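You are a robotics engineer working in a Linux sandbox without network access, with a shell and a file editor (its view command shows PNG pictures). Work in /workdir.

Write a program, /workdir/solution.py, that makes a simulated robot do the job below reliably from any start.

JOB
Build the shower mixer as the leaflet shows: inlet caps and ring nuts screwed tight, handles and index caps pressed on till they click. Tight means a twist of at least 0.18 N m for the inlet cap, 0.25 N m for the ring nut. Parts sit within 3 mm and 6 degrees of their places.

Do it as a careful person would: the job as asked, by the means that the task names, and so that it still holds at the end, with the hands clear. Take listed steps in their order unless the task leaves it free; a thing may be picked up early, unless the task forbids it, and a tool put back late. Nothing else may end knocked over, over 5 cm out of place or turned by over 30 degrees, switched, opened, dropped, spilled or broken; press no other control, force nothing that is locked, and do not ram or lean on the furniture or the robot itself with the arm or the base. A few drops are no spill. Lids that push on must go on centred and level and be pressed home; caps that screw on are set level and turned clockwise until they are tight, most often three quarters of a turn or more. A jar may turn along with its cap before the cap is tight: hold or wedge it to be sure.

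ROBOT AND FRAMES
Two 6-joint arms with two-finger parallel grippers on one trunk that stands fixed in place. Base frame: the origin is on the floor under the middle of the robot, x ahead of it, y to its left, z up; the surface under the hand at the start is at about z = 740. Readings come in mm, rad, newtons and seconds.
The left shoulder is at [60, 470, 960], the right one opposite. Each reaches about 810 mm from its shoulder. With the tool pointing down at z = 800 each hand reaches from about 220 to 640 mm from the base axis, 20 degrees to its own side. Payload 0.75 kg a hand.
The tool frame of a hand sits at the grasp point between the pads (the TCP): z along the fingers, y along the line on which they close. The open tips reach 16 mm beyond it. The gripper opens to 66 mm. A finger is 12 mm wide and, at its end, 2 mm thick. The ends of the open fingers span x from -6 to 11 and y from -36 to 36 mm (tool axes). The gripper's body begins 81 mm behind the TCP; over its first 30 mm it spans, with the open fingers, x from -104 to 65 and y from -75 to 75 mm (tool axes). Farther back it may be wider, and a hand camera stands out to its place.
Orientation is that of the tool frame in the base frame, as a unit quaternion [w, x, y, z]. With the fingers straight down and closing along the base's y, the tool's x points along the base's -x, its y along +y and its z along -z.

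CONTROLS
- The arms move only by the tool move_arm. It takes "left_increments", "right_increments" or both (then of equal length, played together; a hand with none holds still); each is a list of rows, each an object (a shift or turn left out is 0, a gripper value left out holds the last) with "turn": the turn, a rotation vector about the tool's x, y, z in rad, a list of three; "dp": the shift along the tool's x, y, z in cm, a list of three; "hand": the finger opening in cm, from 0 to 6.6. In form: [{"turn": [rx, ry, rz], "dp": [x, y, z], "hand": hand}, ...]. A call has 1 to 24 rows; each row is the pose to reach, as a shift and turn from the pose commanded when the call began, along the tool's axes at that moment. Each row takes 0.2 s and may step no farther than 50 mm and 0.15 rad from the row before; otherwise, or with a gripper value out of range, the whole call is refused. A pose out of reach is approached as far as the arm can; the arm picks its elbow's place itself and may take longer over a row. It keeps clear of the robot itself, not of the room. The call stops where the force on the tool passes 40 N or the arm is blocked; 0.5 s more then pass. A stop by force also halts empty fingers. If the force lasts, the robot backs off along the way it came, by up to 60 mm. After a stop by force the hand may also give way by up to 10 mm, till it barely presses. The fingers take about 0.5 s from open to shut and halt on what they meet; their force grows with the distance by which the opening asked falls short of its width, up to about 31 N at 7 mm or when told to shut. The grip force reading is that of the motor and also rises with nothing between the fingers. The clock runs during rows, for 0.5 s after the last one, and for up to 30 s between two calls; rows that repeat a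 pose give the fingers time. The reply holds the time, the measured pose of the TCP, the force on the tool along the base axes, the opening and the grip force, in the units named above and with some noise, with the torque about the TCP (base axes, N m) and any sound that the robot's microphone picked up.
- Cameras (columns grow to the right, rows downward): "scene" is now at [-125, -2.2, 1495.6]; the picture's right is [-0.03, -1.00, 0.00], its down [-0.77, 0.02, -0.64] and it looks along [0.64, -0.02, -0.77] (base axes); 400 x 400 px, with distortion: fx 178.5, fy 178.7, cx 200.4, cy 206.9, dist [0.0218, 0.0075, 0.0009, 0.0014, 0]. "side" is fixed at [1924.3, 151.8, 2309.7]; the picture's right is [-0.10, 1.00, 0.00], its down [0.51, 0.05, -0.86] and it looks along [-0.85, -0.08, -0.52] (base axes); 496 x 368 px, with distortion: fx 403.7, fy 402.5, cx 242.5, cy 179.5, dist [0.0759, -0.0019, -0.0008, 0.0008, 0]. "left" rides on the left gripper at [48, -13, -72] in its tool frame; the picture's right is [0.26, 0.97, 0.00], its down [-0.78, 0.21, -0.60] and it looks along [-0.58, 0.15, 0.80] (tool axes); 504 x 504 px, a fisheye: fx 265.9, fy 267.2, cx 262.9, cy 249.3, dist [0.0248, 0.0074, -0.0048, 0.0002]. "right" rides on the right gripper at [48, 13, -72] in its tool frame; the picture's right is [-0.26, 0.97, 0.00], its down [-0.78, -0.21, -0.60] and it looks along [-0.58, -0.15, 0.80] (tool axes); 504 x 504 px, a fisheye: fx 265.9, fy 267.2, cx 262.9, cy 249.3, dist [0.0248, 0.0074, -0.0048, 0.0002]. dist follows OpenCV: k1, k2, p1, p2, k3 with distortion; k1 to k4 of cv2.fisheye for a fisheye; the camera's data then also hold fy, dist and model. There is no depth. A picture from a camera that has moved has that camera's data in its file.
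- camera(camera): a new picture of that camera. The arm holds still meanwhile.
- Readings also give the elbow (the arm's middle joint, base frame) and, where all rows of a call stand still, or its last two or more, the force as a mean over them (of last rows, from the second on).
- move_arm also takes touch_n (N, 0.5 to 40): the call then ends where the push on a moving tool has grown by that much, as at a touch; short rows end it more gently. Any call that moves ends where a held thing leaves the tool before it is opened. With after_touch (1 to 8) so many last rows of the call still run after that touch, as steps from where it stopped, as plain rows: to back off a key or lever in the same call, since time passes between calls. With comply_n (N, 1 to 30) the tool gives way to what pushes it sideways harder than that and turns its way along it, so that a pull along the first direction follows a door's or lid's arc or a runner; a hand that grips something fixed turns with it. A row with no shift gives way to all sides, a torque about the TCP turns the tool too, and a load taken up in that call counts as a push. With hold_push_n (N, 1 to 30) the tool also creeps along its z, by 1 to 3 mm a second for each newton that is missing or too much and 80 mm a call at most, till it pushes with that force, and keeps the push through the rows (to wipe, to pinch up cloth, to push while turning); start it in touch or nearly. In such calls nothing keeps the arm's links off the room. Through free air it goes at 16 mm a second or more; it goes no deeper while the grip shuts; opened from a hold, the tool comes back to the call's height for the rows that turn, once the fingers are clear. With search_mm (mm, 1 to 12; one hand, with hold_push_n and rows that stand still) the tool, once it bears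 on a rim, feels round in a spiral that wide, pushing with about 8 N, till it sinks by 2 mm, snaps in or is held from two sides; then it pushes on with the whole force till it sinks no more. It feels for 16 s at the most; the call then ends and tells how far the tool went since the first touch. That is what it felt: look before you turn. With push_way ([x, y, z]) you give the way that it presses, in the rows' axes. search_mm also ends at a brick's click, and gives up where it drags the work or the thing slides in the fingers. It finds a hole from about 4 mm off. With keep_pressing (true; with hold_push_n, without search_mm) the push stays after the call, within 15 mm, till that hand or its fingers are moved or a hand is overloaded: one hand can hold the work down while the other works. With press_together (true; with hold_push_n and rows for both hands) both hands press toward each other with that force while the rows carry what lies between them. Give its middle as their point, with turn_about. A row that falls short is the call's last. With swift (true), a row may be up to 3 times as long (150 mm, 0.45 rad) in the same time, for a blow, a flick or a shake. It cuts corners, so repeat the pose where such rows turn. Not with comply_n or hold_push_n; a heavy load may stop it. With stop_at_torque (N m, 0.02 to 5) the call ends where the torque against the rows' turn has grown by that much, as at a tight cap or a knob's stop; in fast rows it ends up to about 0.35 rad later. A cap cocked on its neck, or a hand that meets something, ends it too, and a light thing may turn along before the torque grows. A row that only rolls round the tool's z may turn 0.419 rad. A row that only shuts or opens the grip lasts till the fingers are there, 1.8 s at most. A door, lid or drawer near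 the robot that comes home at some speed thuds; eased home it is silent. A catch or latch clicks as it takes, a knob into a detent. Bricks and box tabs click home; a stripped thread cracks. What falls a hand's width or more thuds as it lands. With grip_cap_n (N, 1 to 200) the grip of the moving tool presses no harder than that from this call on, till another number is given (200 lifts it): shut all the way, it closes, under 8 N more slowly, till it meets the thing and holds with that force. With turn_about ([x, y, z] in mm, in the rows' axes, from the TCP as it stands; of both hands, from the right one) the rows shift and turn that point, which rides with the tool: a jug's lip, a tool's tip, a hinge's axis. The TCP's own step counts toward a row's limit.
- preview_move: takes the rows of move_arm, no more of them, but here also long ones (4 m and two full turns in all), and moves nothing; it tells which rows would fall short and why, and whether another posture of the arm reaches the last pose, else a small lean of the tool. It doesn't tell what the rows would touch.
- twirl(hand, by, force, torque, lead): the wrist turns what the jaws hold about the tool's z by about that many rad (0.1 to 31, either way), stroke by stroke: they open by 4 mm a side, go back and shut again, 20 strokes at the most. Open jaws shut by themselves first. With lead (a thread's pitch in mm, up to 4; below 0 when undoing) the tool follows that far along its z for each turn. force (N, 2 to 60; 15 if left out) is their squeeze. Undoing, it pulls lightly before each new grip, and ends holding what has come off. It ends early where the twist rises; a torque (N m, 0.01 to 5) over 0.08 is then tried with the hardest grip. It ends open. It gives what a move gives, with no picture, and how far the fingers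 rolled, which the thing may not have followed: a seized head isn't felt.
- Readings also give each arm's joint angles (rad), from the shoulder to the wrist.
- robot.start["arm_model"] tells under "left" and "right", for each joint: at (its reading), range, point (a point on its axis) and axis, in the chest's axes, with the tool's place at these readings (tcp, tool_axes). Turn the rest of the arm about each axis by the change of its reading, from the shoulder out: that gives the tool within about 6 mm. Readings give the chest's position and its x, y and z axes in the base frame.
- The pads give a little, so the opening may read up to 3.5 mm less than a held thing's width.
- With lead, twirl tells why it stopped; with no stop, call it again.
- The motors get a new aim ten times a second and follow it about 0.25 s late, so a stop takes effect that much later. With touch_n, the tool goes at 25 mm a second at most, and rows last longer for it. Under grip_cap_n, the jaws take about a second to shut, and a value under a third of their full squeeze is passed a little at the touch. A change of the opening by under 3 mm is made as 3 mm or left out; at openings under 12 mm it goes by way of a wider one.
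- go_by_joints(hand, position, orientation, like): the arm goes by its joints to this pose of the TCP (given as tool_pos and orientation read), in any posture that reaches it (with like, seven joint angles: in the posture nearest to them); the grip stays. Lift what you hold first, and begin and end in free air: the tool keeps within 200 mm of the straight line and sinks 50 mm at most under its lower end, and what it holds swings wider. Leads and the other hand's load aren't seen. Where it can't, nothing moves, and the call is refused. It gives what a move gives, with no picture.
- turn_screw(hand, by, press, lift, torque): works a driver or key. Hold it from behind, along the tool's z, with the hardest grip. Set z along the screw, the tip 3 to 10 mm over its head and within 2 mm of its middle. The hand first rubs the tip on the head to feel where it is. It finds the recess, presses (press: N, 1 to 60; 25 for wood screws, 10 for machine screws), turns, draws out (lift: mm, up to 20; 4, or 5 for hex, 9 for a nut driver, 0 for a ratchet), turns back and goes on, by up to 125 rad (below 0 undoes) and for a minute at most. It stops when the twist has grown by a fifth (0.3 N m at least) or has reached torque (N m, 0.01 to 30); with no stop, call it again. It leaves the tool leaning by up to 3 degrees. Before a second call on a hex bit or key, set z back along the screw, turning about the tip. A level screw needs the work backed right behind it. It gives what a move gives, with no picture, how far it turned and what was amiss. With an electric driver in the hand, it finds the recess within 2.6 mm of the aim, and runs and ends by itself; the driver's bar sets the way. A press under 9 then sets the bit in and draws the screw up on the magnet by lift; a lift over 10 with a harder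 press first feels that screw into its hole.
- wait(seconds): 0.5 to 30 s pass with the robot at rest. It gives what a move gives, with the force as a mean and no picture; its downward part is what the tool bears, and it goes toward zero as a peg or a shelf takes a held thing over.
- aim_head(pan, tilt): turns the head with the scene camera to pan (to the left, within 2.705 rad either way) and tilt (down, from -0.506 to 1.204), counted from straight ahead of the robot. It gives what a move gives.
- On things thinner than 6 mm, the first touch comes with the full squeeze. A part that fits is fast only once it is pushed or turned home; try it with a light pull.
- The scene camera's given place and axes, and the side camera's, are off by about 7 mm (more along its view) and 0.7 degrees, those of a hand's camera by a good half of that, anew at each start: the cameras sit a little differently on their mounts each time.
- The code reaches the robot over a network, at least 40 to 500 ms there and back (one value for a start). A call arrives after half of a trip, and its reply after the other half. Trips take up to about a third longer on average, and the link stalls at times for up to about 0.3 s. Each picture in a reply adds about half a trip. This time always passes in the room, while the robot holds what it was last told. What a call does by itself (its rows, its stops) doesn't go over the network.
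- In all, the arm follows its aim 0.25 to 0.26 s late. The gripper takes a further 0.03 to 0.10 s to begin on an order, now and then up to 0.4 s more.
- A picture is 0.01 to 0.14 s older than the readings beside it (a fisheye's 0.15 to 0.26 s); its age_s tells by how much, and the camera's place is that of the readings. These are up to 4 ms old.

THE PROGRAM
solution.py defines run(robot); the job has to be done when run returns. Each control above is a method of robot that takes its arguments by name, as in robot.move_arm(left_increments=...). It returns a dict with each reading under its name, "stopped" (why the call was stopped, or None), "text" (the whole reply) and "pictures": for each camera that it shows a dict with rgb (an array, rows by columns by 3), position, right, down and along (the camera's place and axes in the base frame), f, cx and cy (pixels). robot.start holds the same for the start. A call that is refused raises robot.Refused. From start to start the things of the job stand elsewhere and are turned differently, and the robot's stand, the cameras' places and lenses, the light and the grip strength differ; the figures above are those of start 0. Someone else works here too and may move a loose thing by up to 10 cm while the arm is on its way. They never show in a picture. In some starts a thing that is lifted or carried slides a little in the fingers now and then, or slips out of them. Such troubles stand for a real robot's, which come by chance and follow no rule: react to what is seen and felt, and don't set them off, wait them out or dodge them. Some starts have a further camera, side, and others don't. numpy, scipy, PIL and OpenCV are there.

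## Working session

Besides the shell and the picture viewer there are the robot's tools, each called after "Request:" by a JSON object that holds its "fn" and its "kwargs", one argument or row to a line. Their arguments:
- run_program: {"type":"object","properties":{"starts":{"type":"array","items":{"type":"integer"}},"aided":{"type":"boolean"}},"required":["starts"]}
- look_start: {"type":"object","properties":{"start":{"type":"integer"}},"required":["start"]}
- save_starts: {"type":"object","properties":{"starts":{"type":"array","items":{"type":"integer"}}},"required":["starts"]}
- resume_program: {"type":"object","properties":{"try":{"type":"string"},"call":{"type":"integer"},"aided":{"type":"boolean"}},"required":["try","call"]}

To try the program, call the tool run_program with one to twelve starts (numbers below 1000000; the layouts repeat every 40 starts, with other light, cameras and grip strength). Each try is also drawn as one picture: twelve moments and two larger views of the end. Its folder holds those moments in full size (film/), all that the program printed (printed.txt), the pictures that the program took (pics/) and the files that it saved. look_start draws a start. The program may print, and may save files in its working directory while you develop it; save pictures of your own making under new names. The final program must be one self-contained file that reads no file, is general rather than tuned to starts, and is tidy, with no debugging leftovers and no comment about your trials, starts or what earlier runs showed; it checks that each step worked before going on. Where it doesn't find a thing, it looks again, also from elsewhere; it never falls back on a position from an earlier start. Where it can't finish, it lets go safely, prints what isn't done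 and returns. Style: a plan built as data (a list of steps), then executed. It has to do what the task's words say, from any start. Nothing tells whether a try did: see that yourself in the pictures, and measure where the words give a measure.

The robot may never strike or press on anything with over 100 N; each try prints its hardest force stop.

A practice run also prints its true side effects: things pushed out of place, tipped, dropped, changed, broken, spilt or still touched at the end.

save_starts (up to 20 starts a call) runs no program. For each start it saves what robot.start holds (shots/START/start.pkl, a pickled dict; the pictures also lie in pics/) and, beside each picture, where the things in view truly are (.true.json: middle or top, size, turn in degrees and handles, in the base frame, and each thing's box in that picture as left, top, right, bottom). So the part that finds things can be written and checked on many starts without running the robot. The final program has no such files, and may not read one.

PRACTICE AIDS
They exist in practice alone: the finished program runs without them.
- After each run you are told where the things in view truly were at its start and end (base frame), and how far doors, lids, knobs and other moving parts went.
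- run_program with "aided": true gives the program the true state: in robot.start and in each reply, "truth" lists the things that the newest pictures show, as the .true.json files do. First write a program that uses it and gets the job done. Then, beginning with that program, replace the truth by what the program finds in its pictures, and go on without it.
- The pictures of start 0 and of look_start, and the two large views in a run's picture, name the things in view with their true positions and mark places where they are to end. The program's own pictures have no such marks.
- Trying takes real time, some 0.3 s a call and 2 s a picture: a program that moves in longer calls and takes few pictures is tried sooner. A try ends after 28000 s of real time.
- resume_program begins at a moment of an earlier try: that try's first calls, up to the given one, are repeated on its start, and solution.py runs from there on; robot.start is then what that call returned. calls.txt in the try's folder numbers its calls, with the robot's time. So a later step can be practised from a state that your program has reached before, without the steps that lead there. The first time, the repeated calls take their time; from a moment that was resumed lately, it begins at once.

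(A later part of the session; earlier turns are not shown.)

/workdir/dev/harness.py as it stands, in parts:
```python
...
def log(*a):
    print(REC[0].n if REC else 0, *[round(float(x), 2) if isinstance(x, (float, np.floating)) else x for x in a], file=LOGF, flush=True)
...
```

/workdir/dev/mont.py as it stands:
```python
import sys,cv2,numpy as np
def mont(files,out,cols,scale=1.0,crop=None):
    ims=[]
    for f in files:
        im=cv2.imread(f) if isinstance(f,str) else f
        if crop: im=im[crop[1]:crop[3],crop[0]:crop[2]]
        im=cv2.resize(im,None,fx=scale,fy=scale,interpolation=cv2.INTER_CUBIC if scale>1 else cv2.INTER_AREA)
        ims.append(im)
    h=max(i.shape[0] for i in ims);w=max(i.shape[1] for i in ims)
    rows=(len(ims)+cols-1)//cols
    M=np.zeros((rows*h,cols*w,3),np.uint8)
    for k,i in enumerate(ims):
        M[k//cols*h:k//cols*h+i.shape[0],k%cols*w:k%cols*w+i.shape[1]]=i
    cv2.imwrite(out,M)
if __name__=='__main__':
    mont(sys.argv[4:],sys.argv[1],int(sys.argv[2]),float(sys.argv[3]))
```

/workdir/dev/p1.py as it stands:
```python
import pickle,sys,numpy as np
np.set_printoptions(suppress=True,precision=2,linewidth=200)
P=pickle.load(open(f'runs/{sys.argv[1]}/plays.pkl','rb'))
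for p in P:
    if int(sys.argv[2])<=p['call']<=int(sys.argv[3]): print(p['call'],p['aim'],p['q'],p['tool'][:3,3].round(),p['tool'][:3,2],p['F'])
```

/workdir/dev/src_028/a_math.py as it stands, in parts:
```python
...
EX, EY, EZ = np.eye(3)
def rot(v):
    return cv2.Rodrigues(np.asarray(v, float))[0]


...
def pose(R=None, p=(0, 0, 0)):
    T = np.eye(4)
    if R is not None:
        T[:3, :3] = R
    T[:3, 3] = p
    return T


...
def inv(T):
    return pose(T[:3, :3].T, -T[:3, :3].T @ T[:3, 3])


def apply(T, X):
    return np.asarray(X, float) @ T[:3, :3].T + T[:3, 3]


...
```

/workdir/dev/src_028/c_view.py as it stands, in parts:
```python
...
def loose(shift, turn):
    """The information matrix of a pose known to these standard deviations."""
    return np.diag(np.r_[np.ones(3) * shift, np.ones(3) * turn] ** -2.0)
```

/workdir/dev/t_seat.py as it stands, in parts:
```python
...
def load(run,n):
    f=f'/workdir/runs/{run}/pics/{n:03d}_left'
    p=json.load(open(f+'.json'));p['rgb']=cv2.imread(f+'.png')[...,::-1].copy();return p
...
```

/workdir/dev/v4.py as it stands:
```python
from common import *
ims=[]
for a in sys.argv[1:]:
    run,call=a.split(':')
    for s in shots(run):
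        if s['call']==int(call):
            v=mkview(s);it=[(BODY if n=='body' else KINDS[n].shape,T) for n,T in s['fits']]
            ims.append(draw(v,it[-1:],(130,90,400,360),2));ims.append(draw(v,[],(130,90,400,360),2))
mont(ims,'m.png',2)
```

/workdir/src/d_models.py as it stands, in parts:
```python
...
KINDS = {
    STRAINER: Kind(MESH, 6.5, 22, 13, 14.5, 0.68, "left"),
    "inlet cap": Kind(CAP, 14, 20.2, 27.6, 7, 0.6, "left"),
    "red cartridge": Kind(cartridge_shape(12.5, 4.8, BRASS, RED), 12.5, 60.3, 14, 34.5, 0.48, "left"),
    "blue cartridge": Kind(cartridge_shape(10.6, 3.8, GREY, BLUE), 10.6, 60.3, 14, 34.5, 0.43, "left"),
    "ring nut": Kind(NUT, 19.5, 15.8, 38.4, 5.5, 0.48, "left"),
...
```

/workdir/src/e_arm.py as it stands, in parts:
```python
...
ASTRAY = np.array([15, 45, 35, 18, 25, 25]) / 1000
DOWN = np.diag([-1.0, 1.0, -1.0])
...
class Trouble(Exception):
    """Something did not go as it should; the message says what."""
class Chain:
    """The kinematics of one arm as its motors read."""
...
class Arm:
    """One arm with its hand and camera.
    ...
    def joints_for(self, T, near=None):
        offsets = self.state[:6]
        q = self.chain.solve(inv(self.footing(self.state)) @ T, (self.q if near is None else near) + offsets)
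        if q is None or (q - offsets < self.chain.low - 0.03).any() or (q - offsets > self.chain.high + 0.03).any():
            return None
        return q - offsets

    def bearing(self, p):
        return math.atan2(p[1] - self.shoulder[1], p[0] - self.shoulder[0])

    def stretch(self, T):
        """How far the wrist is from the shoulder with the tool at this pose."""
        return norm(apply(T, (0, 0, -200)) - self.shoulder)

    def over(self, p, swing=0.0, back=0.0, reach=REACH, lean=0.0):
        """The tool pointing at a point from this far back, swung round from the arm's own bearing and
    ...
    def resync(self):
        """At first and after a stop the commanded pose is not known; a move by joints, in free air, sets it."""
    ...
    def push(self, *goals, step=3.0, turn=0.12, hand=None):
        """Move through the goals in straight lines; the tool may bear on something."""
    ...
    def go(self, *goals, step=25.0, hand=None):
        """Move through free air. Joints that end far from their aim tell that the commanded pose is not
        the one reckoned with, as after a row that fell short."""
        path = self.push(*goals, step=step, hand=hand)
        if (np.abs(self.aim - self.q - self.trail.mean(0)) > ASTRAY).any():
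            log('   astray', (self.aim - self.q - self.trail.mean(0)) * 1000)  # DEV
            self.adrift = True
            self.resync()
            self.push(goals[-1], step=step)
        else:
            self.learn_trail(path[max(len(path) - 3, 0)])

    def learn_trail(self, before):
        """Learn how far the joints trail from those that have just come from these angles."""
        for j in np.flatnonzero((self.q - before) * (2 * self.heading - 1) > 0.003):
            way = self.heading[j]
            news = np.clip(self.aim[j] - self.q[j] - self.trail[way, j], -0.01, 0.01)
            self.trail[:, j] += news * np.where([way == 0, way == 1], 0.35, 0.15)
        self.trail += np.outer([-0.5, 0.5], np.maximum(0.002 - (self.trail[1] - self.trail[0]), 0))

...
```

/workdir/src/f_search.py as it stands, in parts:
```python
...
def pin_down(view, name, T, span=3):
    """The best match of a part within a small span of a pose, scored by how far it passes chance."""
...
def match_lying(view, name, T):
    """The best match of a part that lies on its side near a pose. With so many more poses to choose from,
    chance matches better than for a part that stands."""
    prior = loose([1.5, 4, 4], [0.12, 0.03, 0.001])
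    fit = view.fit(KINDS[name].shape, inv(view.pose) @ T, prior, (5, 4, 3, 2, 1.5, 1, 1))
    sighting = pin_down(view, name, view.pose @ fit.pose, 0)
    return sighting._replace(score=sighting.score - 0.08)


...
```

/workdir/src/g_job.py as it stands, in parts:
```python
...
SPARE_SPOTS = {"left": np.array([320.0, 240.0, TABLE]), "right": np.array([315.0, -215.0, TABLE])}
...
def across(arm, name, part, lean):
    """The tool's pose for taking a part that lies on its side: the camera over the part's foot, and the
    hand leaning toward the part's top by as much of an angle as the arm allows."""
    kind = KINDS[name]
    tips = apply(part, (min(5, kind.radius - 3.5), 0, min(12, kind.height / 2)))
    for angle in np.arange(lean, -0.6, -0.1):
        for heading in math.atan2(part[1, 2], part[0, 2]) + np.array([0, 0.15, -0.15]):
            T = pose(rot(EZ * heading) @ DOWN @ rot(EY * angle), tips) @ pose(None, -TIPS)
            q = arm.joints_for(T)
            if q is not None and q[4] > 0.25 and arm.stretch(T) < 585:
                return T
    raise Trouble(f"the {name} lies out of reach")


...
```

```bash
cd /workdir; python3 - <<'E'
import re
p='src/e_arm.py';s=open(p).read()
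old=s[s.index("        path = self.push(*goals, step=step, hand=hand)\n        if (np.abs(self.aim"):s.index("    def learn_trail")]
new='''        for margin in (1, 2):
            path = self.push(*goals, step=step, hand=hand)
            if (np.abs(self.aim - self.q - self.trail.mean(0)) < margin * ASTRAY).all():
                self.learn_trail(path[max(len(path) - 3, 0)])
                return
            log('   astray', margin, (self.aim - self.q - self.trail.mean(0)) * 1000)  # DEV
            self.adrift, goals = True, goals[-1:]
            self.resync()
        raise Trouble(f"the {self.side} arm does not get to {goals[0][:3, 3].round()}")

'''
s=s.replace(old,new);open(p,'w').write(s)
p='src/g_job.py';s=open(p).read()
s=s.replace('''    hand leaning toward the part's top by as much of an angle as the arm allows."""''','''    hand leaning toward the part's top by as much of an angle as the arm and the robot's base allow."""''')
s=s.replace('''            q = arm.joints_for(T)
            if q is not None and q[4] > 0.25 and arm.stretch(T) < 585:
                return T''','''            q, heel = arm.joints_for(T), apply(T, (-104, 0, -81))
            if q is not None and q[4] > 0.25 and arm.stretch(T) < 585 and (heel[0] > 240 or heel[2] > 845):
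                return T''')
open(p,'w').write(s)
p='src/f_search.py';s=open(p).read()
s=s.replace('''    prior = loose([1.5, 4, 4], [0.12, 0.03, 0.001])
    fit = view.fit(KINDS[name].shape, inv(view.pose) @ T, prior, (5, 4, 3, 2, 1.5, 1, 1))''','''    prior = loose([1.5, 4, 4], [0.12, 0.03, 0.001])
    guess = inv(view.pose) @ pin_down(view, name, T, 8).pose
    fit = view.fit(KINDS[name].shape, guess, prior, (5, 4, 3, 2, 1.5, 1, 1))''')
open(p,'w').write(s)
E
sed -i "s/^TOPPLE = .*/TOPPLE = ['inlet cap', STRAINER, 'red cartridge', 'blue cartridge', 'red handle', 'blue index cap', 'ring nut']/" dev/topple.py; dev/build.sh dev/topple.py
```

```text
(no output)
```

Request:
{"fn": "run_program", "kwargs": {
  "starts": [54,63,55,59],
  "aided": true
}}

```text
start 54: the program ran to its end; ended at 1124 s after 441 calls; force stops 0; side effects: none; picture: runs/034_start54/film.png
truly, at the start (base frame, mm): mixer body middle [502.0, 30.0, 769.0], turned 100.0 degrees; mesh strainer middle [458.0, 396.0, 755.0], turned -92.0 degrees; red cartridge middle [536.0, 353.0, 774.0], turned -92.0 degrees; chrome sleeve middle [546.0, -193.0, 762.0], turned -92.0 degrees; mesh strainer middle [456.0, 341.0, 755.0], turned -92.0 degrees; blue cartridge middle [566.0, 306.0, 774.0], turned 154.0 degrees; chrome sleeve middle [540.0, -356.0, 762.0], turned -92.0 degrees; cover plate middle [626.0, -278.0, 749.0], turned -92.0 degrees; inlet cap middle [454.0, 286.0, 754.0], turned -92.0 degrees; ring nut middle [616.0, 350.0, 752.0], turned -92.0 degrees; red handle middle [467.0, -232.0, 759.0], turned -92.0 degrees; red index cap middle [442.0, -173.0, 749.0], turned -92.0 degrees; inlet cap middle [451.0, 224.0, 754.0], turned -92.0 degrees; ring nut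 middle [613.0, 260.0, 752.0], turned -92.0 degrees; blue handle middle [465.0, -312.0, 759.0], turned -92.0 degrees; blue index cap middle [434.0, -369.0, 749.0], turned -92.0 degrees
truly, at the end (base frame, mm): mixer body middle [308.0, 6.0, 769.0], turned 172.0 degrees; mesh strainer middle [455.0, 341.0, 755.0], turned -54.0 degrees; red cartridge middle [537.0, 353.0, 774.0], turned 98.0 degrees; chrome sleeve middle [546.0, -193.0, 762.0], turned -92.0 degrees; blue cartridge middle [563.0, 307.0, 774.0], turned -17.0 degrees; chrome sleeve middle [540.0, -356.0, 762.0], turned -92.0 degrees; cover plate middle [626.0, -278.0, 749.0], turned -92.0 degrees; inlet cap middle [453.0, 287.0, 754.0], turned 109.0 degrees; ring nut middle [616.0, 350.0, 752.0], turned -92.0 degrees; red handle middle [467.0, -232.0, 759.0], turned 123.0 degrees; red index cap middle [442.0, -173.0, 749.0], turned -92.0 degrees; inlet cap middle [452.0, 224.0, 754.0], turned -92.0 degrees; ring nut middle [611.0, 260.0, 752.0], turned 169.0 degrees; blue handle middle [465.0, -312.0, 759.0], turned -92.0 degrees; blue index cap middle [436.0, -369.0, 749.0], turned 136.0 degrees; cartridge tray middle [540.0, 308.0, 746.0], turned -92.0 degrees
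The mixer is built.

start 63: the program ran to its end; ended at 619 s after 283 calls; force stops 1, the hardest at 40 N; side effects: none; picture: runs/034_start63/film.png
truly, at the start (base frame, mm): mixer body middle [545.0, 27.0, 769.0], turned 35.0 degrees; mesh strainer middle [465.0, 415.0, 755.0], turned -90.0 degrees; red cartridge middle [499.0, 366.0, 774.0], turned 78.0 degrees; chrome sleeve middle [554.0, -186.0, 762.0], turned -93.0 degrees; mesh strainer middle [465.0, 360.0, 755.0], turned -90.0 degrees; blue cartridge middle [530.0, 311.0, 774.0], turned 68.0 degrees; chrome sleeve middle [545.0, -350.0, 762.0], turned -93.0 degrees; cover plate middle [632.0, -272.0, 749.0], turned -93.0 degrees; inlet cap middle [465.0, 305.0, 754.0], turned -90.0 degrees; ring nut middle [625.0, 375.0, 752.0], turned -90.0 degrees; red handle middle [474.0, -224.0, 759.0], turned -93.0 degrees; red index cap middle [450.0, -165.0, 749.0], turned -93.0 degrees; inlet cap middle [465.0, 243.0, 754.0], turned -90.0 degrees; ring nut middle [625.0, 285.0, 752.0], turned -90.0 degrees; blue handle middle [470.0, -304.0, 759.0], turned -93.0 degrees; blue index cap middle [439.0, -360.0, 749.0], turned -93.0 degrees
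truly, at the end (base frame, mm): mixer body middle [297.0, 12.0, 769.0], turned 26.0 degrees; red cartridge middle [342.0, 202.0, 752.0], turned 44.0 degrees; chrome sleeve middle [553.0, -189.0, 762.0], turned -93.0 degrees; blue cartridge middle [398.0, 202.0, 751.0], turned -148.0 degrees; chrome sleeve middle [546.0, -352.0, 762.0], turned -92.0 degrees; cover plate middle [632.0, -274.0, 749.0], turned -92.0 degrees; inlet cap middle [465.0, 306.0, 754.0], turned -99.0 degrees; ring nut middle [625.0, 375.0, 752.0], turned -90.0 degrees; red handle middle [351.0, -229.0, 756.0], turned -128.0 degrees; red index cap middle [449.0, -168.0, 749.0], turned -92.0 degrees; inlet cap middle [465.0, 243.0, 754.0], turned -90.0 degrees; ring nut middle [322.0, 236.0, 759.0], turned -153.0 degrees; blue handle middle [471.0, -308.0, 759.0], turned -92.0 degrees; blue index cap middle [312.0, -207.0, 746.0], turned 13.0 degrees; trim tray middle [545.0, -270.0, 746.0], turned -92.0 degrees; cartridge tray middle [550.0, 330.0, 746.0], turned -90.0 degrees
The mixer is built.

start 55: the program ran to its end; ended at 751 s after 299 calls; force stops 1, the hardest at 40 N; side effects: none; picture: runs/034_start55/film.png
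truly, at the start (base frame, mm): mixer body middle [550.0, 60.0, 769.0], turned -165.0 degrees; mesh strainer middle [465.0, 415.0, 755.0], turned -90.0 degrees; red cartridge middle [559.0, 366.0, 774.0], turned -70.0 degrees; chrome sleeve middle [522.0, -178.0, 762.0], turned -84.0 degrees; mesh strainer middle [465.0, 360.0, 755.0], turned -90.0 degrees; blue cartridge middle [545.0, 285.0, 774.0], turned -90.0 degrees; chrome sleeve middle [540.0, -341.0, 762.0], turned -84.0 degrees; cover plate middle [614.0, -250.0, 749.0], turned -84.0 degrees; inlet cap middle [465.0, 305.0, 754.0], turned -90.0 degrees; ring nut middle [625.0, 375.0, 752.0], turned -90.0 degrees; red handle middle [450.0, -229.0, 759.0], turned -84.0 degrees; red index cap middle [416.0, -174.0, 749.0], turned -84.0 degrees; inlet cap middle [465.0, 243.0, 754.0], turned -90.0 degrees; ring nut middle [625.0, 285.0, 752.0], turned -90.0 degrees; blue handle middle [459.0, -308.0, 759.0], turned -84.0 degrees; blue index cap middle [438.0, -369.0, 749.0], turned -84.0 degrees
truly, at the end (base frame, mm): mixer body middle [290.0, 5.0, 769.0], turned -165.0 degrees; mesh strainer middle [465.0, 360.0, 755.0], turned -143.0 degrees; red cartridge middle [391.0, 247.0, 752.0], turned 44.0 degrees; chrome sleeve middle [522.0, -178.0, 762.0], turned -84.0 degrees; blue cartridge middle [345.0, 139.0, 751.0], turned 61.0 degrees; chrome sleeve middle [540.0, -341.0, 762.0], turned -84.0 degrees; cover plate middle [614.0, -250.0, 749.0], turned -84.0 degrees; inlet cap middle [465.0, 304.0, 754.0], turned 91.0 degrees; ring nut middle [624.0, 286.0, 752.0], turned -52.0 degrees; red handle middle [256.0, -428.0, 756.0], turned -164.0 degrees; red index cap middle [416.0, -174.0, 749.0],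 turned -84.0 degrees; inlet cap middle [465.0, 243.0, 754.0], turned -90.0 degrees; ring nut middle [358.0, 314.0, 748.0], turned 17.0 degrees; blue handle middle [459.0, -308.0, 759.0], turned -84.0 degrees; blue index cap middle [319.0, -218.0, 746.0], turned 20.0 degrees; trim tray middle [526.0, -260.0, 746.0], turned -84.0 degrees
The mixer is built.

start 59: the program ran to its end; ended at 1099 s after 400 calls; force stops 0; side effects: none; picture: runs/034_start59/film.png
truly, at the start (base frame, mm): mixer body middle [497.0, 76.0, 769.0], turned -21.0 degrees; mesh strainer middle [465.0, 415.0, 755.0], turned -90.0 degrees; red cartridge middle [545.0, 375.0, 774.0], turned -90.0 degrees; chrome sleeve middle [545.0, -173.0, 762.0], turned -89.0 degrees; mesh strainer middle [465.0, 360.0, 755.0], turned -90.0 degrees; blue cartridge middle [536.0, 300.0, 774.0], turned 61.0 degrees; chrome sleeve middle [547.0, -337.0, 762.0], turned -89.0 degrees; cover plate middle [629.0, -254.0, 749.0], turned -89.0 degrees; inlet cap middle [465.0, 305.0, 754.0], turned -90.0 degrees; ring nut middle [625.0, 375.0, 752.0], turned -90.0 degrees; red handle middle [469.0, -216.0, 759.0], turned -89.0 degrees; red index cap middle [440.0, -158.0, 749.0], turned -89.0 degrees; inlet cap middle [465.0, 243.0, 754.0], turned -90.0 degrees; ring nut middle [625.0, 285.0, 752.0], turned -90.0 degrees; blue handle middle [470.0, -296.0, 759.0], turned -89.0 degrees; blue index cap middle [442.0, -354.0, 749.0], turned -89.0 degrees
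truly, at the end (base frame, mm): mixer body middle [303.0, 28.0, 769.0], turned 2.0 degrees; red cartridge middle [310.0, 166.0, 752.0], turned -174.0 degrees; chrome sleeve middle [545.0, -173.0, 762.0], turned -89.0 degrees; mesh strainer middle [325.0, 284.0, 747.0], turned -40.0 degrees; blue cartridge middle [271.0, 212.0, 751.0], turned -53.0 degrees; chrome sleeve middle [547.0, -337.0, 762.0], turned -89.0 degrees; cover plate middle [629.0, -254.0, 749.0], turned -89.0 degrees; inlet cap middle [321.0, 246.0, 751.0], turned 109.0 degrees; ring nut middle [625.0, 375.0, 752.0], turned -90.0 degrees; red handle middle [470.0, -217.0, 759.0], turned 136.0 degrees; red index cap middle [440.0, -158.0, 749.0], turned -89.0 degrees; inlet cap middle [466.0, 305.0, 754.0], turned -36.0 degrees; ring nut middle [624.0, 286.0, 752.0], turned -73.0 degrees; blue handle middle [470.0, -296.0, 759.0], turned -89.0 degrees; blue index cap middle [314.0, -207.0, 746.0], turned 3.0 degrees; trim tray middle [541.0, -255.0, 746.0], turned -89.0 degrees
The mixer is built.
```

```bash
cd /workdir; for r in 54 63 55 59; do echo == $r; grep -E "RESULT|TROUBLE|lying|Error|astray" runs/034_start$r/log.txt | cut -c1-190; done
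```

```text
== 54
88 RESULT toppled inlet cap [([331.0, 295.0, 754.0], 'tilt', 90), ([451.0, 224.0, 754.0], 'tilt', 0)]
95    lying [0.6 0.5] [335.6 302.1 756.2] [-9.3 -3.7  0. ]
97    lying 0.25 [ 0.6  0.  -0.9]
121 RESULT fetched inlet cap [([324.0, 235.0, 880.0], 'tilt', 0), ([451.0, 224.0, 754.0], 'tilt', 0)] [319.7 238.  740.8]
147 RESULT toppled mesh strainer [([458.0, 396.0, 755.0], 'tilt', 0), ([344.0, 308.0, 747.0], 'tilt', 90)]
154    lying [0.2 0.1] [341.2 323.  748.8] [-5.  -8.7  0. ]
156    lying -0.1 [ 2.7 -3.5 -0. ]
156 TROUBLE the mesh strainer does not lie where it seemed to [([458.0, 396.0, 755.0], 'tilt', 0), ([344.0, 308.0, 747.0], 'tilt', 90)]
170 RESULT fetched mesh strainer [([458.0, 395.0, 879.0], 'tilt', 1), ([344.0, 308.0, 747.0], 'tilt', 90)] [453.1 399.  744.3]
200 RESULT toppled red cartridge [([308.0, 345.0, 753.0], 'tilt', 90)]
207    lying [ 0.7 -0.5] [305.6 318.1 754.2] [-0.8 10.  -0.2]
208    astray 1 [ -4.4  26.2   3.6  21.3  -3.4 -23.1]
211    lying 0.38 [ 0.6  0.3 -1.9]
233 RESULT fetched red cartridge [([323.0, 235.0, 900.0], 'tilt', 0)] [320.6 237.3 740.8]
256 RESULT toppled blue cartridge [([304.0, 289.0, 751.0], 'tilt', 90)]
264    lying [ 0.7 -0.3] [316.3 317.3 752.6] [-5.4 -8.4 -0.2]
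266    lying 0.4 [ 0.9 -0.3 -1. ]
288    lying [ 0.7 -0.4] [325.2 237.  752. ] [ 9.8  2.  -0.3]
290    lying 0.42 [ 0.1 -0.5 -1. ]
312 RESULT fetched blue cartridge [([322.0, 235.0, 901.0], 'tilt', 0)] [320.3 238.  740.4]
341 RESULT toppled red handle [([309.0, -307.0, 756.0], 'tilt', 0)]
350 RESULT fetched red handle [([309.0, -306.0, 888.0], 'tilt', 0)] [ 312.3 -302.3  739.8]
370    astray 1 [  1.5  65.  -18.7  -5.5 -16.   29.2]
378    astray 1 [  0.   -1.9  28.2   3.  -33.1 -13.1]
381 RESULT toppled blue index cap [([308.0, -313.0, 746.0], 'tilt', 0)]
385    astray 1 [ -3.6  13.2   7.5  18.5  -2.  -22. ]
393 RESULT fetched blue index cap [([309.0, -313.0, 877.0], 'tilt', 1)] [ 310.9 -308.7  739.8]
421 RESULT toppled ring nut [([616.0, 350.0, 752.0], 'tilt', 0), ([312.0, 267.0, 748.0], 'tilt', 0)]
432 RESULT fetched ring nut [([616.0, 350.0, 752.0], 'tilt', 0), ([310.0, 266.0, 877.0], 'tilt', 0)] [308.4 269.9 740.4]
== 63
69    astray 1 [  0.3  52.4  -6.1 -19.5 -17.7  37.1]
77    astray 1 [ -9.8   1.6  26.6  -0.  -26.2 -12.1]
80 RESULT toppled inlet cap [([282.0, 238.0, 751.0], 'tilt', 180), ([465.0, 243.0, 754.0], 'tilt', 0)]
89 RESULT fetched inlet cap [([283.0, 237.0, 879.0], 'tilt', 180), ([465.0, 243.0, 754.0], 'tilt', 0)] [283.  237.9 741.9]
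113 RESULT toppled mesh strainer [([295.0, 309.0, 747.0], 'tilt', 90), ([465.0, 360.0, 755.0], 'tilt', 0)]
122    lying [0.2 0.1] [299.5 318.6 749. ] [-4.5 -8.9 -0.1]
124    lying 0.0 [ 0.6 -1.2 -0.1]
129 TROUBLE the left arm cannot reach [317. 243. 779.] [([295.0, 311.0, 871.0], 'tilt', 88), ([465.0, 360.0, 755.0], 'tilt', 0)]
142 RESULT fetched mesh strainer [([297.0, 313.0, 747.0], 'tilt', 90), ([464.0, 361.0, 880.0], 'tilt', 1)] [467.  360.3 743.3]
162    astray 1 [  1.6  78.1  -9.4 -33.2 -18.4  70.3]
164    astray 2 [ -2.5  78.5  -8.5 -32.3 -12.3  61.7]
165 TROUBLE the left arm does not get to [279. 241. 791.] [([290.0, 242.0, 792.0], 'tilt', 50)]
190    astray 1 [ -1.  116.6 -18.7 -49.4 -29.2  95.6]
192    astray 2 [ -4.4 116.6 -17.4 -49.  -22.5  88.6]
193 TROUBLE the left arm does not get to [280. 301. 788.] [([290.0, 303.0, 798.0], 'tilt', 51)]
216    astray 1 [  1.5 175.3 -47.8 -47.4   1.4 133.4]
218    astray 2 [ -3.5 170.1 -43.4 -40.5  10.  112. ]
219 TROUBLE the right arm does not get to [ 306. -232.  782.] [([311.0, -220.0, 813.0], 'tilt', 51)]
234    astray 1 [  2.  184.7 -61.9 -29.6 -46.3 119.3]
236    astray 2 [  1.7 184.7 -60.5 -30.7 -39.7 114.2]
237 TROUBLE the right arm does not get to [ 303. -271.  768.] [([307.0, -266.0, 806.0], 'tilt', 51)]
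266    astray 1 [  3.3 114.  -27.1 -31.  -23.7  88.5]
268    astray 2 [  2.6 112.4 -23.  -30.9 -22.5  76.7]
269 TROUBLE the left arm does not get to [306. 269. 780.] [([625.0, 375.0, 752.0], 'tilt', 0), ([316.0, 270.0, 797.0], 'tilt', 51)]
== 55
75 RESULT toppled inlet cap [([336.0, 325.0, 754.0], 'tilt', 90), ([465.0, 243.0, 754.0], 'tilt', 0)]
83    lying [0.5 0.6] [334.3 320.6 756.7] [-0.9 10.  -0.2]
86    lying 0.26 [ 0.8 -0.3 -0.9]
107 RESULT fetched inlet cap [([319.0, 231.0, 879.0], 'tilt', 0), ([465.0, 243.0, 754.0], 'tilt', 0)] [320.8 236.8 740.1]
131 RESULT toppled mesh strainer [([465.0, 415.0, 755.0], 'tilt', 0), ([307.0, 300.0, 747.0], 'tilt', 90)]
142 RESULT fetched mesh strainer [([465.0, 415.0, 880.0], 'tilt', 1), ([307.0, 300.0, 747.0], 'tilt', 90)] [461.9 422.9 744.5]
160    astray 1 [  1.6 112.6 -19.  -38.9 -26.7  82.5]
162    astray 2 [  1.4 112.5 -15.2 -39.2 -24.9  72.3]
163 TROUBLE the left arm does not get to [281. 286. 790.] [([293.0, 284.0, 800.0], 'tilt', 50)]
186    astray 1 [  1.6 109.1 -15.1 -47.  -16.   93.7]
188    astray 2 [  1.9 107.1 -13.  -40.2 -11.6  75.8]
189 TROUBLE the left arm does not get to [284. 263. 785.] [([297.0, 255.0, 797.0], 'tilt', 51)]
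212    astray 1 [ -9.1 140.8 -37.5 -37.3 -29.3  98.8]
214    astray 2 [-11.2 135.5 -25.1 -37.3 -25.3  94.5]
215 TROUBLE the right arm does not get to [ 310. -295.  782.] [([321.0, -296.0, 806.0], 'tilt', 51)]
229    astray 1 [ -1.7 162.8 -47.9 -36.2 -41.4 114.2]
231    astray 2 [ -4.2 161.3 -43.  -37.6 -34.5 109. ]
232 TROUBLE the right arm does not get to [ 311. -311.  769.] [([321.0, -317.0, 799.0], 'tilt', 50)]
263 RESULT toppled ring nut [([625.0, 375.0, 752.0], 'tilt', 0), ([353.0, 337.0, 748.0], 'tilt', 0)]
272 TROUBLE the left arm was stopped: stopped in row 6 (left hand): the held thing left the tool; the commanded pose is now the measured one [([625.0, 375.0, 752.0], 'tilt', 0), ([358.0, 314
290 RESULT fetched ring nut [([626.0, 376.0, 869.0], 'tilt', 1), ([358.0, 314.0, 748.0], 'tilt', 0)] [623.  384.8 743.3]
== 59
75 RESULT toppled inlet cap [([323.0, 254.0, 754.0], 'tilt', 90), ([465.0, 243.0, 754.0], 'tilt', 0)]
83    lying [0.5 0.6] [335.7 259.2 755.8] [-8.1 -5.9  0. ]
86    lying 0.25 [-0.2 -0.7 -0.4]
94 TROUBLE the left arm cannot reach [320. 244. 765.] [([323.0, 244.0, 771.0], 'tilt', 36), ([465.0, 243.0, 754.0], 'tilt', 0)]
108 RESULT fetched inlet cap [([321.0, 244.0, 751.0], 'tilt', 0), ([465.0, 244.0, 876.0], 'tilt', 1)] [469.5 241.  744.2]
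132 RESULT toppled mesh strainer [([465.0, 415.0, 755.0], 'tilt', 0), ([325.0, 284.0, 747.0], 'tilt', 90)]
143 RESULT fetched mesh strainer [([465.0, 414.0, 877.0], 'tilt', 1), ([325.0, 284.0, 747.0], 'tilt', 90)] [469.7 413.6 745.5]
169 RESULT toppled red cartridge [([336.0, 344.0, 753.0], 'tilt', 90)]
176    lying [ 0.7 -0.5] [343.6 311.8 754.1] [-1.  10.  -0.2]
178    lying 0.37 [ 0.6  1.  -1.9]
194 TROUBLE the red cartridge is no longer where it was [([323.0, 235.0, 791.0], 'tilt', 0)]
201 TROUBLE the red cartridge is no longer where it was [([323.0, 235.0, 791.0], 'tilt', 0)]
204 RESULT fetched red cartridge [([323.0, 235.0, 791.0], 'tilt', 0)] [344.2 312.8 752.3]
227 RESULT toppled blue cartridge [([315.0, 305.0, 751.0], 'tilt', 90)]
234    lying [ 0.7 -0.3] [344.7 319.5 752.1] [-8.5 -5.3 -0.2]
236    lying 0.4 [-0.5 -0.2 -0.7]
244 TROUBLE the left arm cannot reach [320. 244. 764.] [([333.0, 249.0, 791.0], 'tilt', 36)]
267    lying [ 0.6 -0.4] [391.4 197.5 752.8] [ 4.1  9.1 -0.2]
269    lying 0.42 [ 0.8  0.3 -1. ]
288    lying [ 0.7 -0.4] [299.7 228.5 752.3] [-8.  -6.  -0.3]
290    lying 0.4 [-0.6 -0.4 -0.7]
292 TROUBLE the fingers do not get down beside the blue cartridge [([271.0, 212.0, 751.0], 'tilt', 90)]
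295 RESULT fetched blue cartridge [([271.0, 212.0, 751.0], 'tilt', 90)] [392.2 197.8 751.8]
318 RESULT toppled red handle [([358.0, -312.0, 756.0], 'tilt', 0)]
321    astray 1 [ -1.4  21.2  11.1  28.5 -12.3 -35.8]
328 RESULT fetched red handle [([361.0, -313.0, 884.0], 'tilt', 1)] [ 361.3 -318.6  740.9]
346    astray 1 [  5.4 186.8 -51.4 -48.6 -24.1 143.1]
348    astray 2 [  5.5 186.7 -50.9 -45.2 -18.4 130. ]
349 TROUBLE the right arm does not get to [ 310. -273.  769.] [([320.0, -270.0, 804.0], 'tilt', 51)]
381 RESULT toppled ring nut [([625.0, 375.0, 752.0], 'tilt', 0), ([322.0, 329.0, 748.0], 'tilt', 0)]
391 RESULT fetched ring nut [([625.0, 375.0, 752.0], 'tilt', 0), ([321.0, 329.0, 880.0], 'tilt', 0)] [326.6 328.1 740.1]
```

```bash
cd /workdir; python3 dev/p1.py 034_start59 88 95; python3 dev/p1.py 034_start59 241 245; python3 dev/p1.py 034_start63 126 130; python3 dev/p1.py 034_start54 100 106;  awk '$1>=90 && $1<=94' runs/034_start59/log.txt | cut -c1-200
```

```text
88 [ 0.79  0.4   2.14 -0.27  0.62 -1.42] [ 0.78  0.4   2.14 -0.26  0.64 -1.44] [324. 249. 767.] [ 0.1   0.1  -0.99] [ 1.9 -0.9  4.4]
89 [ 0.79  0.41  2.14 -0.27  0.62 -1.42] [ 0.78  0.41  2.14 -0.26  0.62 -1.43] [324. 248. 765.] [ 0.11  0.1  -0.99] [ 2.3 -1.8  3.4]
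90 [ 0.79  0.41  2.14 -0.27  0.62 -1.42] [ 0.78  0.41  2.14 -0.27  0.62 -1.43] [323. 248. 765.] [ 0.11  0.1  -0.99] [-1.3  3.   6.9]
91 [ 0.78  0.09  2.05 -0.18  0.99 -1.54] [ 0.78  0.12  2.06 -0.18  0.98 -1.54] [323. 248. 882.] [ 0.11  0.1  -0.99] [-0.2 -1.  -8. ]
92 [ 0.95  0.22  2.14 -0.59  0.9   0.04] [ 0.95  0.22  2.14 -0.58  0.9   0.03] [322. 246. 847.] [ 0.34  0.25 -0.91] [ 1.5 -0.7  4.6]
93 [ 1.09  0.33  2.29 -1.11  0.8   1.62] [ 1.09  0.33  2.29 -1.1   0.8   1.61] [320. 244. 810.] [ 0.59  0.22 -0.78] [0.8 0.  3.1]
94 [ 1.14  0.46  2.44 -1.72  0.82  3.03] [ 1.14  0.46  2.43 -1.71  0.81  3.03] [319. 243. 780.] [ 0.75  0.05 -0.66] [ 1.7 -2.1  4. ]
95 [ 1.14  0.02  2.42 -1.31  0.84  2.45] [ 1.14  0.05  2.43 -1.31  0.83  2.46] [319. 243. 889.] [ 0.75  0.05 -0.66] [ 0.4  0.9 -7.5]
241 [ 0.63 -0.01  2.18 -0.19  0.93 -1.75] [ 0.62  0.01  2.2  -0.18  0.93 -1.75] [329. 310. 883.] [ 0.11  0.09 -0.99] [-1.   0.4 -8.3]
242 [ 0.89  0.04  2.25 -0.63  0.88 -0.02] [ 0.88  0.04  2.25 -0.61  0.89 -0.03] [326. 282. 883.] [ 0.39  0.22 -0.9 ] [0.6 2.2 3.2]
243 [ 1.09  0.07  2.37 -1.12  0.84  1.79] [ 1.08  0.07  2.37 -1.12  0.84  1.79] [323. 254. 882.] [ 0.67  0.14 -0.73] [ 0.3 -1.1  3.8]
244 [ 1.14  0.47  2.42 -1.71  0.82  3.03] [ 1.13  0.44  2.43 -1.71  0.82  3.02] [323. 243. 787.] [ 0.76  0.05 -0.64] [-6.4  8.  21.6]
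245 [ 1.13  0.04  2.41 -1.33  0.84  2.48] [ 1.13  0.05  2.43 -1.32  0.83  2.47] [321. 243. 890.] [ 0.76  0.05 -0.65] [-0.1  0.4 -7.2]
126 [ 0.79  0.36  2.29 -0.39  0.64 -0.72] [ 0.79  0.36  2.28 -0.39  0.65 -0.72] [293. 301. 763.] [ 0.08  0.23 -0.97] [ 2.6 -1.8  4.3]
127 [ 0.79  0.37  2.29 -0.4   0.63 -0.71] [ 0.79  0.37  2.28 -0.39  0.64 -0.72] [292. 301. 760.] [ 0.08  0.23 -0.97] [ 0.6 -1.3  4. ]
128 [ 0.79  0.37  2.29 -0.4   0.63 -0.71] [ 0.79  0.37  2.28 -0.39  0.64 -0.72] [292. 301. 760.] [ 0.08  0.23 -0.97] [-0.1 -0.1  4.2]
129 [ 0.79 -0.01  2.19 -0.27  1.05 -0.9 ] [ 0.79  0.02  2.2  -0.27  1.04 -0.89] [292. 300. 884.] [ 0.09  0.23 -0.97] [ 1.3 -0.9 -7.2]
130 [ 0.34  0.46  1.41 -0.    1.16  0.09] [ 0.35  0.47  1.43 -0.01  1.16  0.09] [523. 305. 906.] [ 0.09 -0.03 -1.  ] [-11.8   4.3  -1.8]
100 [ 0.55  0.37  2.22  0.1   0.55 -2.2 ] [ 0.55  0.36  2.22  0.09  0.57 -2.18] [323. 298. 766.] [-0.05 -0.02 -1.  ] [-1.8  0.9  3.8]
101 [ 0.55  0.34  2.22  0.11  0.54 -2.21] [ 0.55  0.36  2.22  0.1   0.56 -2.21] [325. 297. 766.] [-0.05 -0.03 -1.  ] [ 3.7 -3.4 -4.9]
102 [ 0.55  0.34  2.22  0.11  0.54 -2.21] [ 0.55  0.36  2.22  0.1   0.55 -2.21] [325. 296. 766.] [-0.04 -0.03 -1.  ] [ 3.5 -2.6  0.2]
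103 [ 0.55  0.03  2.13  0.07  0.94 -2.17] [ 0.55  0.05  2.14  0.07  0.94 -2.16] [325. 297. 884.] [-0.04 -0.03 -1.  ] [ 1.2  0.3 -7.9]
104 [ 0.85  0.09  2.14 -0.4   0.94 -0.35] [ 0.84  0.09  2.13 -0.39  0.95 -0.36] [324. 274. 884.] [ 0.23  0.23 -0.94] [ 0.8 -0.5  3. ]
105 [ 1.07  0.14  2.23 -0.85  0.93  1.37] [ 1.07  0.13  2.22 -0.84  0.94  1.36] [321. 251. 882.] [ 0.56  0.28 -0.78] [ 1.1 -1.   4.1]
106 [ 1.17  0.5   2.3  -1.38  0.82  2.74] [ 1.17  0.49  2.31 -1.37  0.82  2.73] [319. 241. 780.] [ 0.72  0.21 -0.67] [-3.1  6.   5.1]
90    gap 27.0
94 TROUBLE the left arm cannot reach [320. 244. 765.] [([323.0, 244.0, 771.0], 'tilt', 36), ([465.0, 243.0, 754.0], 'tilt', 0)]
```

```bash
cd /workdir/dev; cat common.py | head -30; cat > t_sd.py <<'E'
from common import *
np.set_printoptions(precision=2,suppress=True)
for run in ('034_start59','034_start63','034_start55','034_start54'):
  D=pickle.load(open(f'../runs/{run}/ck_1.pkl','rb'))
  for side in ('left','right'):
    a=Arm.__new__(Arm); d=D['arms'][side]; a.__dict__.update({k:v for k,v in d.items() if k!='chain'}); a.chain=Chain.__new__(Chain); a.chain.__dict__.update(d['chain'])
    out=[]
    for sw in (0.5,0.6,0.7,0.8,1.0):
        spot=SPARE_SPOTS[side]; h=a.bearing(spot)+a.way*sw
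        q=a.joints_for(a.over(spot+EZ*120))
        for lean in np.linspace(0,0.85,8):
            T=pose(rot(EZ*h)@DOWN@rot(-EY*lean),spot+EZ*(120-lean*110))
            q=a.joints_for(T,q) if q is not None else None
        out.append((sw,None if q is None else q[3:]))
    print(run,side,*out)
E
python3 t_sd.py
```

```text
import sys,pickle,glob,json,time,os
sys.path.insert(0,'/workdir/dev')
def _load(names):
    for f in names: exec(compile(open(f).read(),f,'exec'),globals())
_load(sorted(glob.glob('/workdir/src/[a-z]_*.py')))
from mont import mont
np.set_printoptions(suppress=True,linewidth=200,precision=2)
def pics(run):
    out=[]
    for k,e in pickle.load(open(f'/workdir/runs/{run}/log.pkl','rb')):
        if k=='pic':
            p=dict(list(e['reply']['pictures'].values())[0]);p['truth']=e['reply'].get('truth');p['last']=e['last'];p['tag']=e['tag'];p['side']=e['side'];out.append(p)
    return out
def truth(start,name):
    T={}
    for f in glob.glob(f'/workdir/shots/{start}/pics/*.true.json'):
        for t in json.load(open(f))['things']:
            if t['name']==name:T[tuple(t['centre'])]=flat_pose(t['centre'][0],t['centre'][1],t['foot_top_z'][0],np.radians(t['yaw']))
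    return list(T.values())
def draw(view,items,box=None,s=3,gamma=1,flip=False):
    if box is None: box=(0,0,view.raw.shape[1],view.raw.shape[0])
    elif box=='auto':
        uv=np.vstack([view.outline(sh,T)[1] for sh,T in items]+[np.zeros((0,2))])
        if len(uv)==0: uv=np.array([[100,100],[400,400]])
        lo=np.maximum(uv.min(0)-15,0).astype(int);hi=(uv.max(0)+15).astype(int);box=(*lo,*hi)
        if s>20: s=s/max(hi-lo)
    im=(255*(view.raw[box[1]:box[3],box[0]:box[2],::-1]/255.)**gamma).astype(np.uint8)
    im=cv2.resize(im,None,fx=s,fy=s,interpolation=cv2.INTER_CUBIC)
    for sh,T in items:
        X,uv,n,w,place,h=view.peaks(sh,T,3)
034_start59 left (0.5, array([-2.25,  0.79,  2.98])) (0.6, array([-2.07,  0.79,  2.92])) (0.7, array([-1.9 ,  0.8 ,  2.86])) (0.8, array([-1.73,  0.81,  2.8 ])) (1.0, array([-1.44,  0.87,  2.69]))
034_start59 right (0.5, array([-2.18,  0.74,  3.03])) (0.6, array([-2.  ,  0.74,  2.97])) (0.7, array([-1.83,  0.75,  2.91])) (0.8, array([-1.66,  0.77,  2.85])) (1.0, array([-1.37,  0.83,  2.74]))
034_start63 left (0.5, None) (0.6, None) (0.7, array([-1.89,  0.78,  2.99])) (0.8, array([-1.73,  0.8 ,  2.93])) (1.0, array([-1.44,  0.85,  2.83]))
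034_start63 right (0.5, array([-2.16,  0.75,  2.94])) (0.6, array([-1.98,  0.75,  2.88])) (0.7, array([-1.81,  0.76,  2.82])) (0.8, array([-1.65,  0.78,  2.76])) (1.0, array([-1.36,  0.85,  2.65]))
034_start55 left (0.5, None) (0.6, array([-2.01,  0.76,  3.  ])) (0.7, array([-1.84,  0.77,  2.94])) (0.8, array([-1.68,  0.78,  2.88])) (1.0, array([-1.39,  0.84,  2.77]))
034_start55 right (0.5, array([-2.25,  0.73,  2.96])) (0.6, array([-2.07,  0.74,  2.9 ])) (0.7, array([-1.9 ,  0.75,  2.84])) (0.8, array([-1.74,  0.77,  2.78])) (1.0, array([-1.45,  0.84,  2.68]))
034_start54 left (0.5, None) (0.6, array([-2.04,  0.74,  3.03])) (0.7, array([-1.87,  0.75,  2.97])) (0.8, array([-1.7 ,  0.76,  2.91])) (1.0, array([-1.41,  0.82,  2.8 ]))
034_start54 right (0.5, array([-2.25,  0.77,  2.9 ])) (0.6, array([-2.07,  0.77,  2.85])) (0.7, array([-1.9 ,  0.78,  2.79])) (0.8, array([-1.74,  0.8 ,  2.73])) (1.0, array([-1.45,  0.87,  2.62]))
```

```bash
cd /workdir/dev; python3 v4.py 034_start54:156 034_start63:124 2>&1 | tail -3; python3 -c "
from PIL import Image
im=Image.open('m.png');im.resize((im.width*3//4,im.height*3//4)).save('m.png')"; cat ../src/c_view.py
```

```text
# ---------------------------------------------------------------- pictures

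Fit = namedtuple("Fit", "pose info support count")


class View:
    """One picture with its lens. Poses handed to it are those of a thing in the camera's frame."""

    def __init__(self, picture, white=None):
        self.f = np.array([picture["f"], picture.get("fy", picture["f"])])
        self.c = np.array([picture["cx"], picture["cy"]])
        self.dist = np.array(picture.get("dist", [0] * 5), float)
        self.fisheye = picture.get("model") == "fisheye"
        axes = np.array([picture["right"], picture["down"], picture["along"]]).T
        self.given = pose(nearest_rotation(axes), picture["position"])
        self.raw = np.asarray(picture["rgb"])
        self.blind = np.zeros(self.raw.shape[:2], np.uint8)
        if self.fisheye:
            v, u = np.mgrid[:self.raw.shape[0], :self.raw.shape[1]]
            self.blind[np.hypot(u - self.c[0], v - self.c[1]) > 1.02 * self.f[0]] = 1
        self.white = self.find_white() if white is None else white
        self.rgb = cv2.GaussianBlur((self.raw / self.white).astype(np.float32), (0, 0), 0.6)
        self.in_front = []

    def find_white(self):
        """The colour of the bare table: the commonest tint among bright, nearly grey pixels."""
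        px = self.raw[::3, ::3].reshape(-1, 3).astype(float) + 1
        tint = np.log(px[:, [0, 2]] / px[:, 1:2])
        ok = (px[:, 1] > 90) & (px.max(1) < 252) & (np.abs(tint).max(1) < 0.2)
        if ok.sum() < 50:
            return np.full(3, 200.0)
        mid = np.median(tint[ok], 0)
        for width in (0.12, 0.08, 0.05):
            near = ok & (norm(tint - mid) < width)
            mid = tint[near].mean(0) if near.any() else mid
        return 200 * np.exp([mid[0], 0, mid[1]])

    @cached_property
    def tints(self):
        """For each pixel and each stuff, how much the pixel has that stuff's colour."""
        logs = np.log(self.rgb + 0.04)
        a, b = logs[..., 0] - logs[..., 1], logs[..., 1] - logs[..., 2]
        maps = np.zeros((*a.shape, len(TINT)), np.float32)
        maps[..., BRASS] = ramp(b, 0.2, 0.45) * ramp(a, -0.05, 0.05) * ramp(b - a, -0.15, 0.05)
        maps[..., RED] = ramp(a, 0.25, 0.5) * ramp(a - b, 0.1, 0.3)
        maps[..., BLUE] = ramp(-a - b, 0.45, 0.7)
        maps[..., GREY] = 1 - maps.max(-1)
        bright = self.raw[..., :2].min(-1)
        maps[..., GLARE] = ramp(bright / (np.percentile(bright, 99.9) + 1), 0.88, 0.95)
        return maps

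    @cached_property
    def edges(self):
        """For each pixel and each of eight directions, how sharp an edge passes near it."""
        gx, gy = (cv2.Sobel(self.rgb, cv2.CV_32F, k, 1 - k) / 8 for k in (1, 0))
        xx, yy, xy = dot(gx, gx), dot(gy, gy), dot(gx, gy)
        size = np.sqrt((xx + yy) / 3) / (0.25 + cv2.blur(self.rgb.mean(-1), (7, 7)))
        size = np.maximum(size - 0.5 * cv2.blur(size, (9, 9)), 0) * (self.blind == 0)
        angle, sharp = np.arctan2(2 * xy, xx - yy), size ** 2 / (size ** 2 + 0.015 ** 2)
        return np.dstack([cv2.dilate((sharp * ramp(np.cos(angle - k * math.pi / 4), 0.5, 0.85)).astype(np.float32),
                                     np.ones((3, 3))) for k in range(8)])

    def project(self, X):
        k = self.dist
        if self.fisheye:
            r = np.hypot(X[..., 0], X[..., 1]) + 1e-9
            a = np.arctan2(r, X[..., 2])
            s = a * a
            scale = a * (1 + s * (k[0] + s * (k[1] + s * (k[2] + s * k[3])))) / r
            return X[..., :2] * scale[..., None] * self.f + self.c
        xy = X[..., :2] / np.maximum(X[..., 2:], 1e-6)
        s = dot(xy, xy)[..., None]
        skew = 2 * k[[2, 3]] * xy.prod(-1)[..., None] + k[[3, 2]] * (s + 2 * xy * xy)
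        return (xy * (1 + s * (k[0] + s * k[1])) + skew) * self.f + self.c

    def rays(self, uv):
        goal = np.asarray(uv, float)
        xy = (goal - self.c) / self.f
        for _ in range(6):
            a = norm(xy)[..., None] + 1e-9
            ray = np.concatenate([xy * np.sin(a) / a, np.cos(a)] if self.fisheye else [xy, a * 0 + 1], -1)
            xy = xy + (goal - self.project(ray)) / self.f
        return unit(ray)

    def clear(self, uv):
        """Which pixel places lie in the picture and not behind the hand."""
        h, w = self.blind.shape
        u, v = np.rint(uv[..., 0]).astype(int), np.rint(uv[..., 1]).astype(int)
        inside = (u > 2) & (v > 2) & (u < w - 3) & (v < h - 3)
        return inside & (self.blind[np.clip(v, 0, h - 1), np.clip(u, 0, w - 1)] == 0)

    def outline(self, shape, T):
        """The edges of a shape that this picture should show, with their normals in the picture."""
        X, out, weight, inner, outer = shape.contour(inv(T)[:3, 3])
        Xc = apply(T, X)
        uv = self.project(Xc)
        n = unit(self.project(apply(T, X + 0.1 * out)) - uv)
        ok = self.clear(uv) & (Xc[:, 2] > 5)
        for other, To in self.in_front:
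            if other is not shape:
                for side in (-2.5, 2.5):
                    ray = self.rays(uv + side * n) @ To[:3, :3]
                    ok &= other.cast(inv(To)[:3, 3], ray)[0] > norm(Xc)
        return X[ok], uv[ok], n[ok], weight[ok], inner[ok], outer[ok]

    def strength(self, uv, n, inner, outer, offsets):
        """How strongly each sample's kind of edge shows at offsets along its normal."""
        along = np.c_[-n[:, 1], n[:, 0]][:, None]
        at = uv[:, None] + offsets[None, :, None] * n[:, None]
        step = 0.7 * n[:, None]
        g = sum(sample(self.rgb, p - step) - sample(self.rgb, p + step) for p in (at - along, at + along)) / 2.8
        level = sample(self.rgb, at).mean(-1).mean(-1, keepdims=True)
        tint = TINT[inner] - TINT[np.maximum(outer, 0)]
        coloured = (norm(tint) > 0.3)[:, None]
        grey = g.mean(-1)
        plain = np.where((outer == BORE)[:, None], np.maximum(grey, -0.4 * grey), 0.8 * norm(g) / 1.732)
        plain = np.where((inner == DARK)[:, None] & (outer != DARK)[:, None], np.maximum(-grey, 0), plain)
        value = np.where(coloured, 1.3 * np.maximum(dot(g, unit(tint)[:, None]), 0), plain)
        return value / (0.25 + level) * self.clear(at)

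    def peaks(self, shape, T, reach):
        """For each edge sample, the places along its normal where the picture has an edge."""
        X, uv, n, weight, inner, outer = self.outline(shape, T)
        offsets = np.arange(-reach, reach + 0.1, 0.5)
        s = self.strength(uv, n, inner, outer, offsets)
        a, b, c = s[:, :-2], s[:, 1:-1], s[:, 2:]
        top = (b > a) & (b >= c) & (a > 0) & (c > 0)
        place = offsets[1:-1] + 0.25 * (a - c) / np.minimum(a - 2 * b + c, -1e-9) * top
        height = np.where(top, b * b / (b * b + 0.03 ** 2), 0) * (0.6 + 0.4 * b / (b.max(1, keepdims=True) + 1e-9))
        return X, uv, n, weight, place, height

    def fit(self, shape, T, prior, scales):
        """Move a shape till its edges lie on those of the picture.

        prior is the information matrix, in the shape's frame, of the pose that it starts from."""
        centre = T
        info, support, count = np.zeros((6, 6)), 0.0, 0
        for scale in scales:
            X, uv, n, weight, place, height = self.peaks(shape, T, math.ceil(2.5 * scale + 1))
            count = len(X)
            if count < 8:
                return Fit(T, np.zeros((6, 6)), 0.0, count)
            slope = np.stack([dot(self.project(apply(T, X + 0.01 * e)) - uv, n) / 0.01 for e in np.eye(3)], 1)
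            J = np.hstack([slope, np.cross(X, slope)])
            d, off = np.zeros(6), twist(inv(centre) @ T)
            for _ in range(5):
                miss = place - (J @ d)[:, None]
                vote = height * np.exp(-0.5 * (miss / scale) ** 2)
                best = vote.argmax(1)[:, None]
                vote, miss = np.take_along_axis(vote, best, 1)[:, 0], np.take_along_axis(miss, best, 1)[:, 0]
                w = weight * vote / (2 * max(scale, 0.8)) ** 2
                info = J.T @ (J * w[:, None])
                d = d + np.linalg.solve(info + prior, J.T @ (w * miss) - prior @ (off + d))
            T = T @ nudge(d)
            support = float(weight @ vote / weight.sum())
        return Fit(T, info, support, count)


def best_fit(fits):
    return max(fits, key=lambda fit: fit.support, default=None)


def loose(shift, turn):
    """The information matrix of a pose known to these standard deviations."""
    return np.diag(np.r_[np.ones(3) * shift, np.ones(3) * turn] ** -2.0)
```

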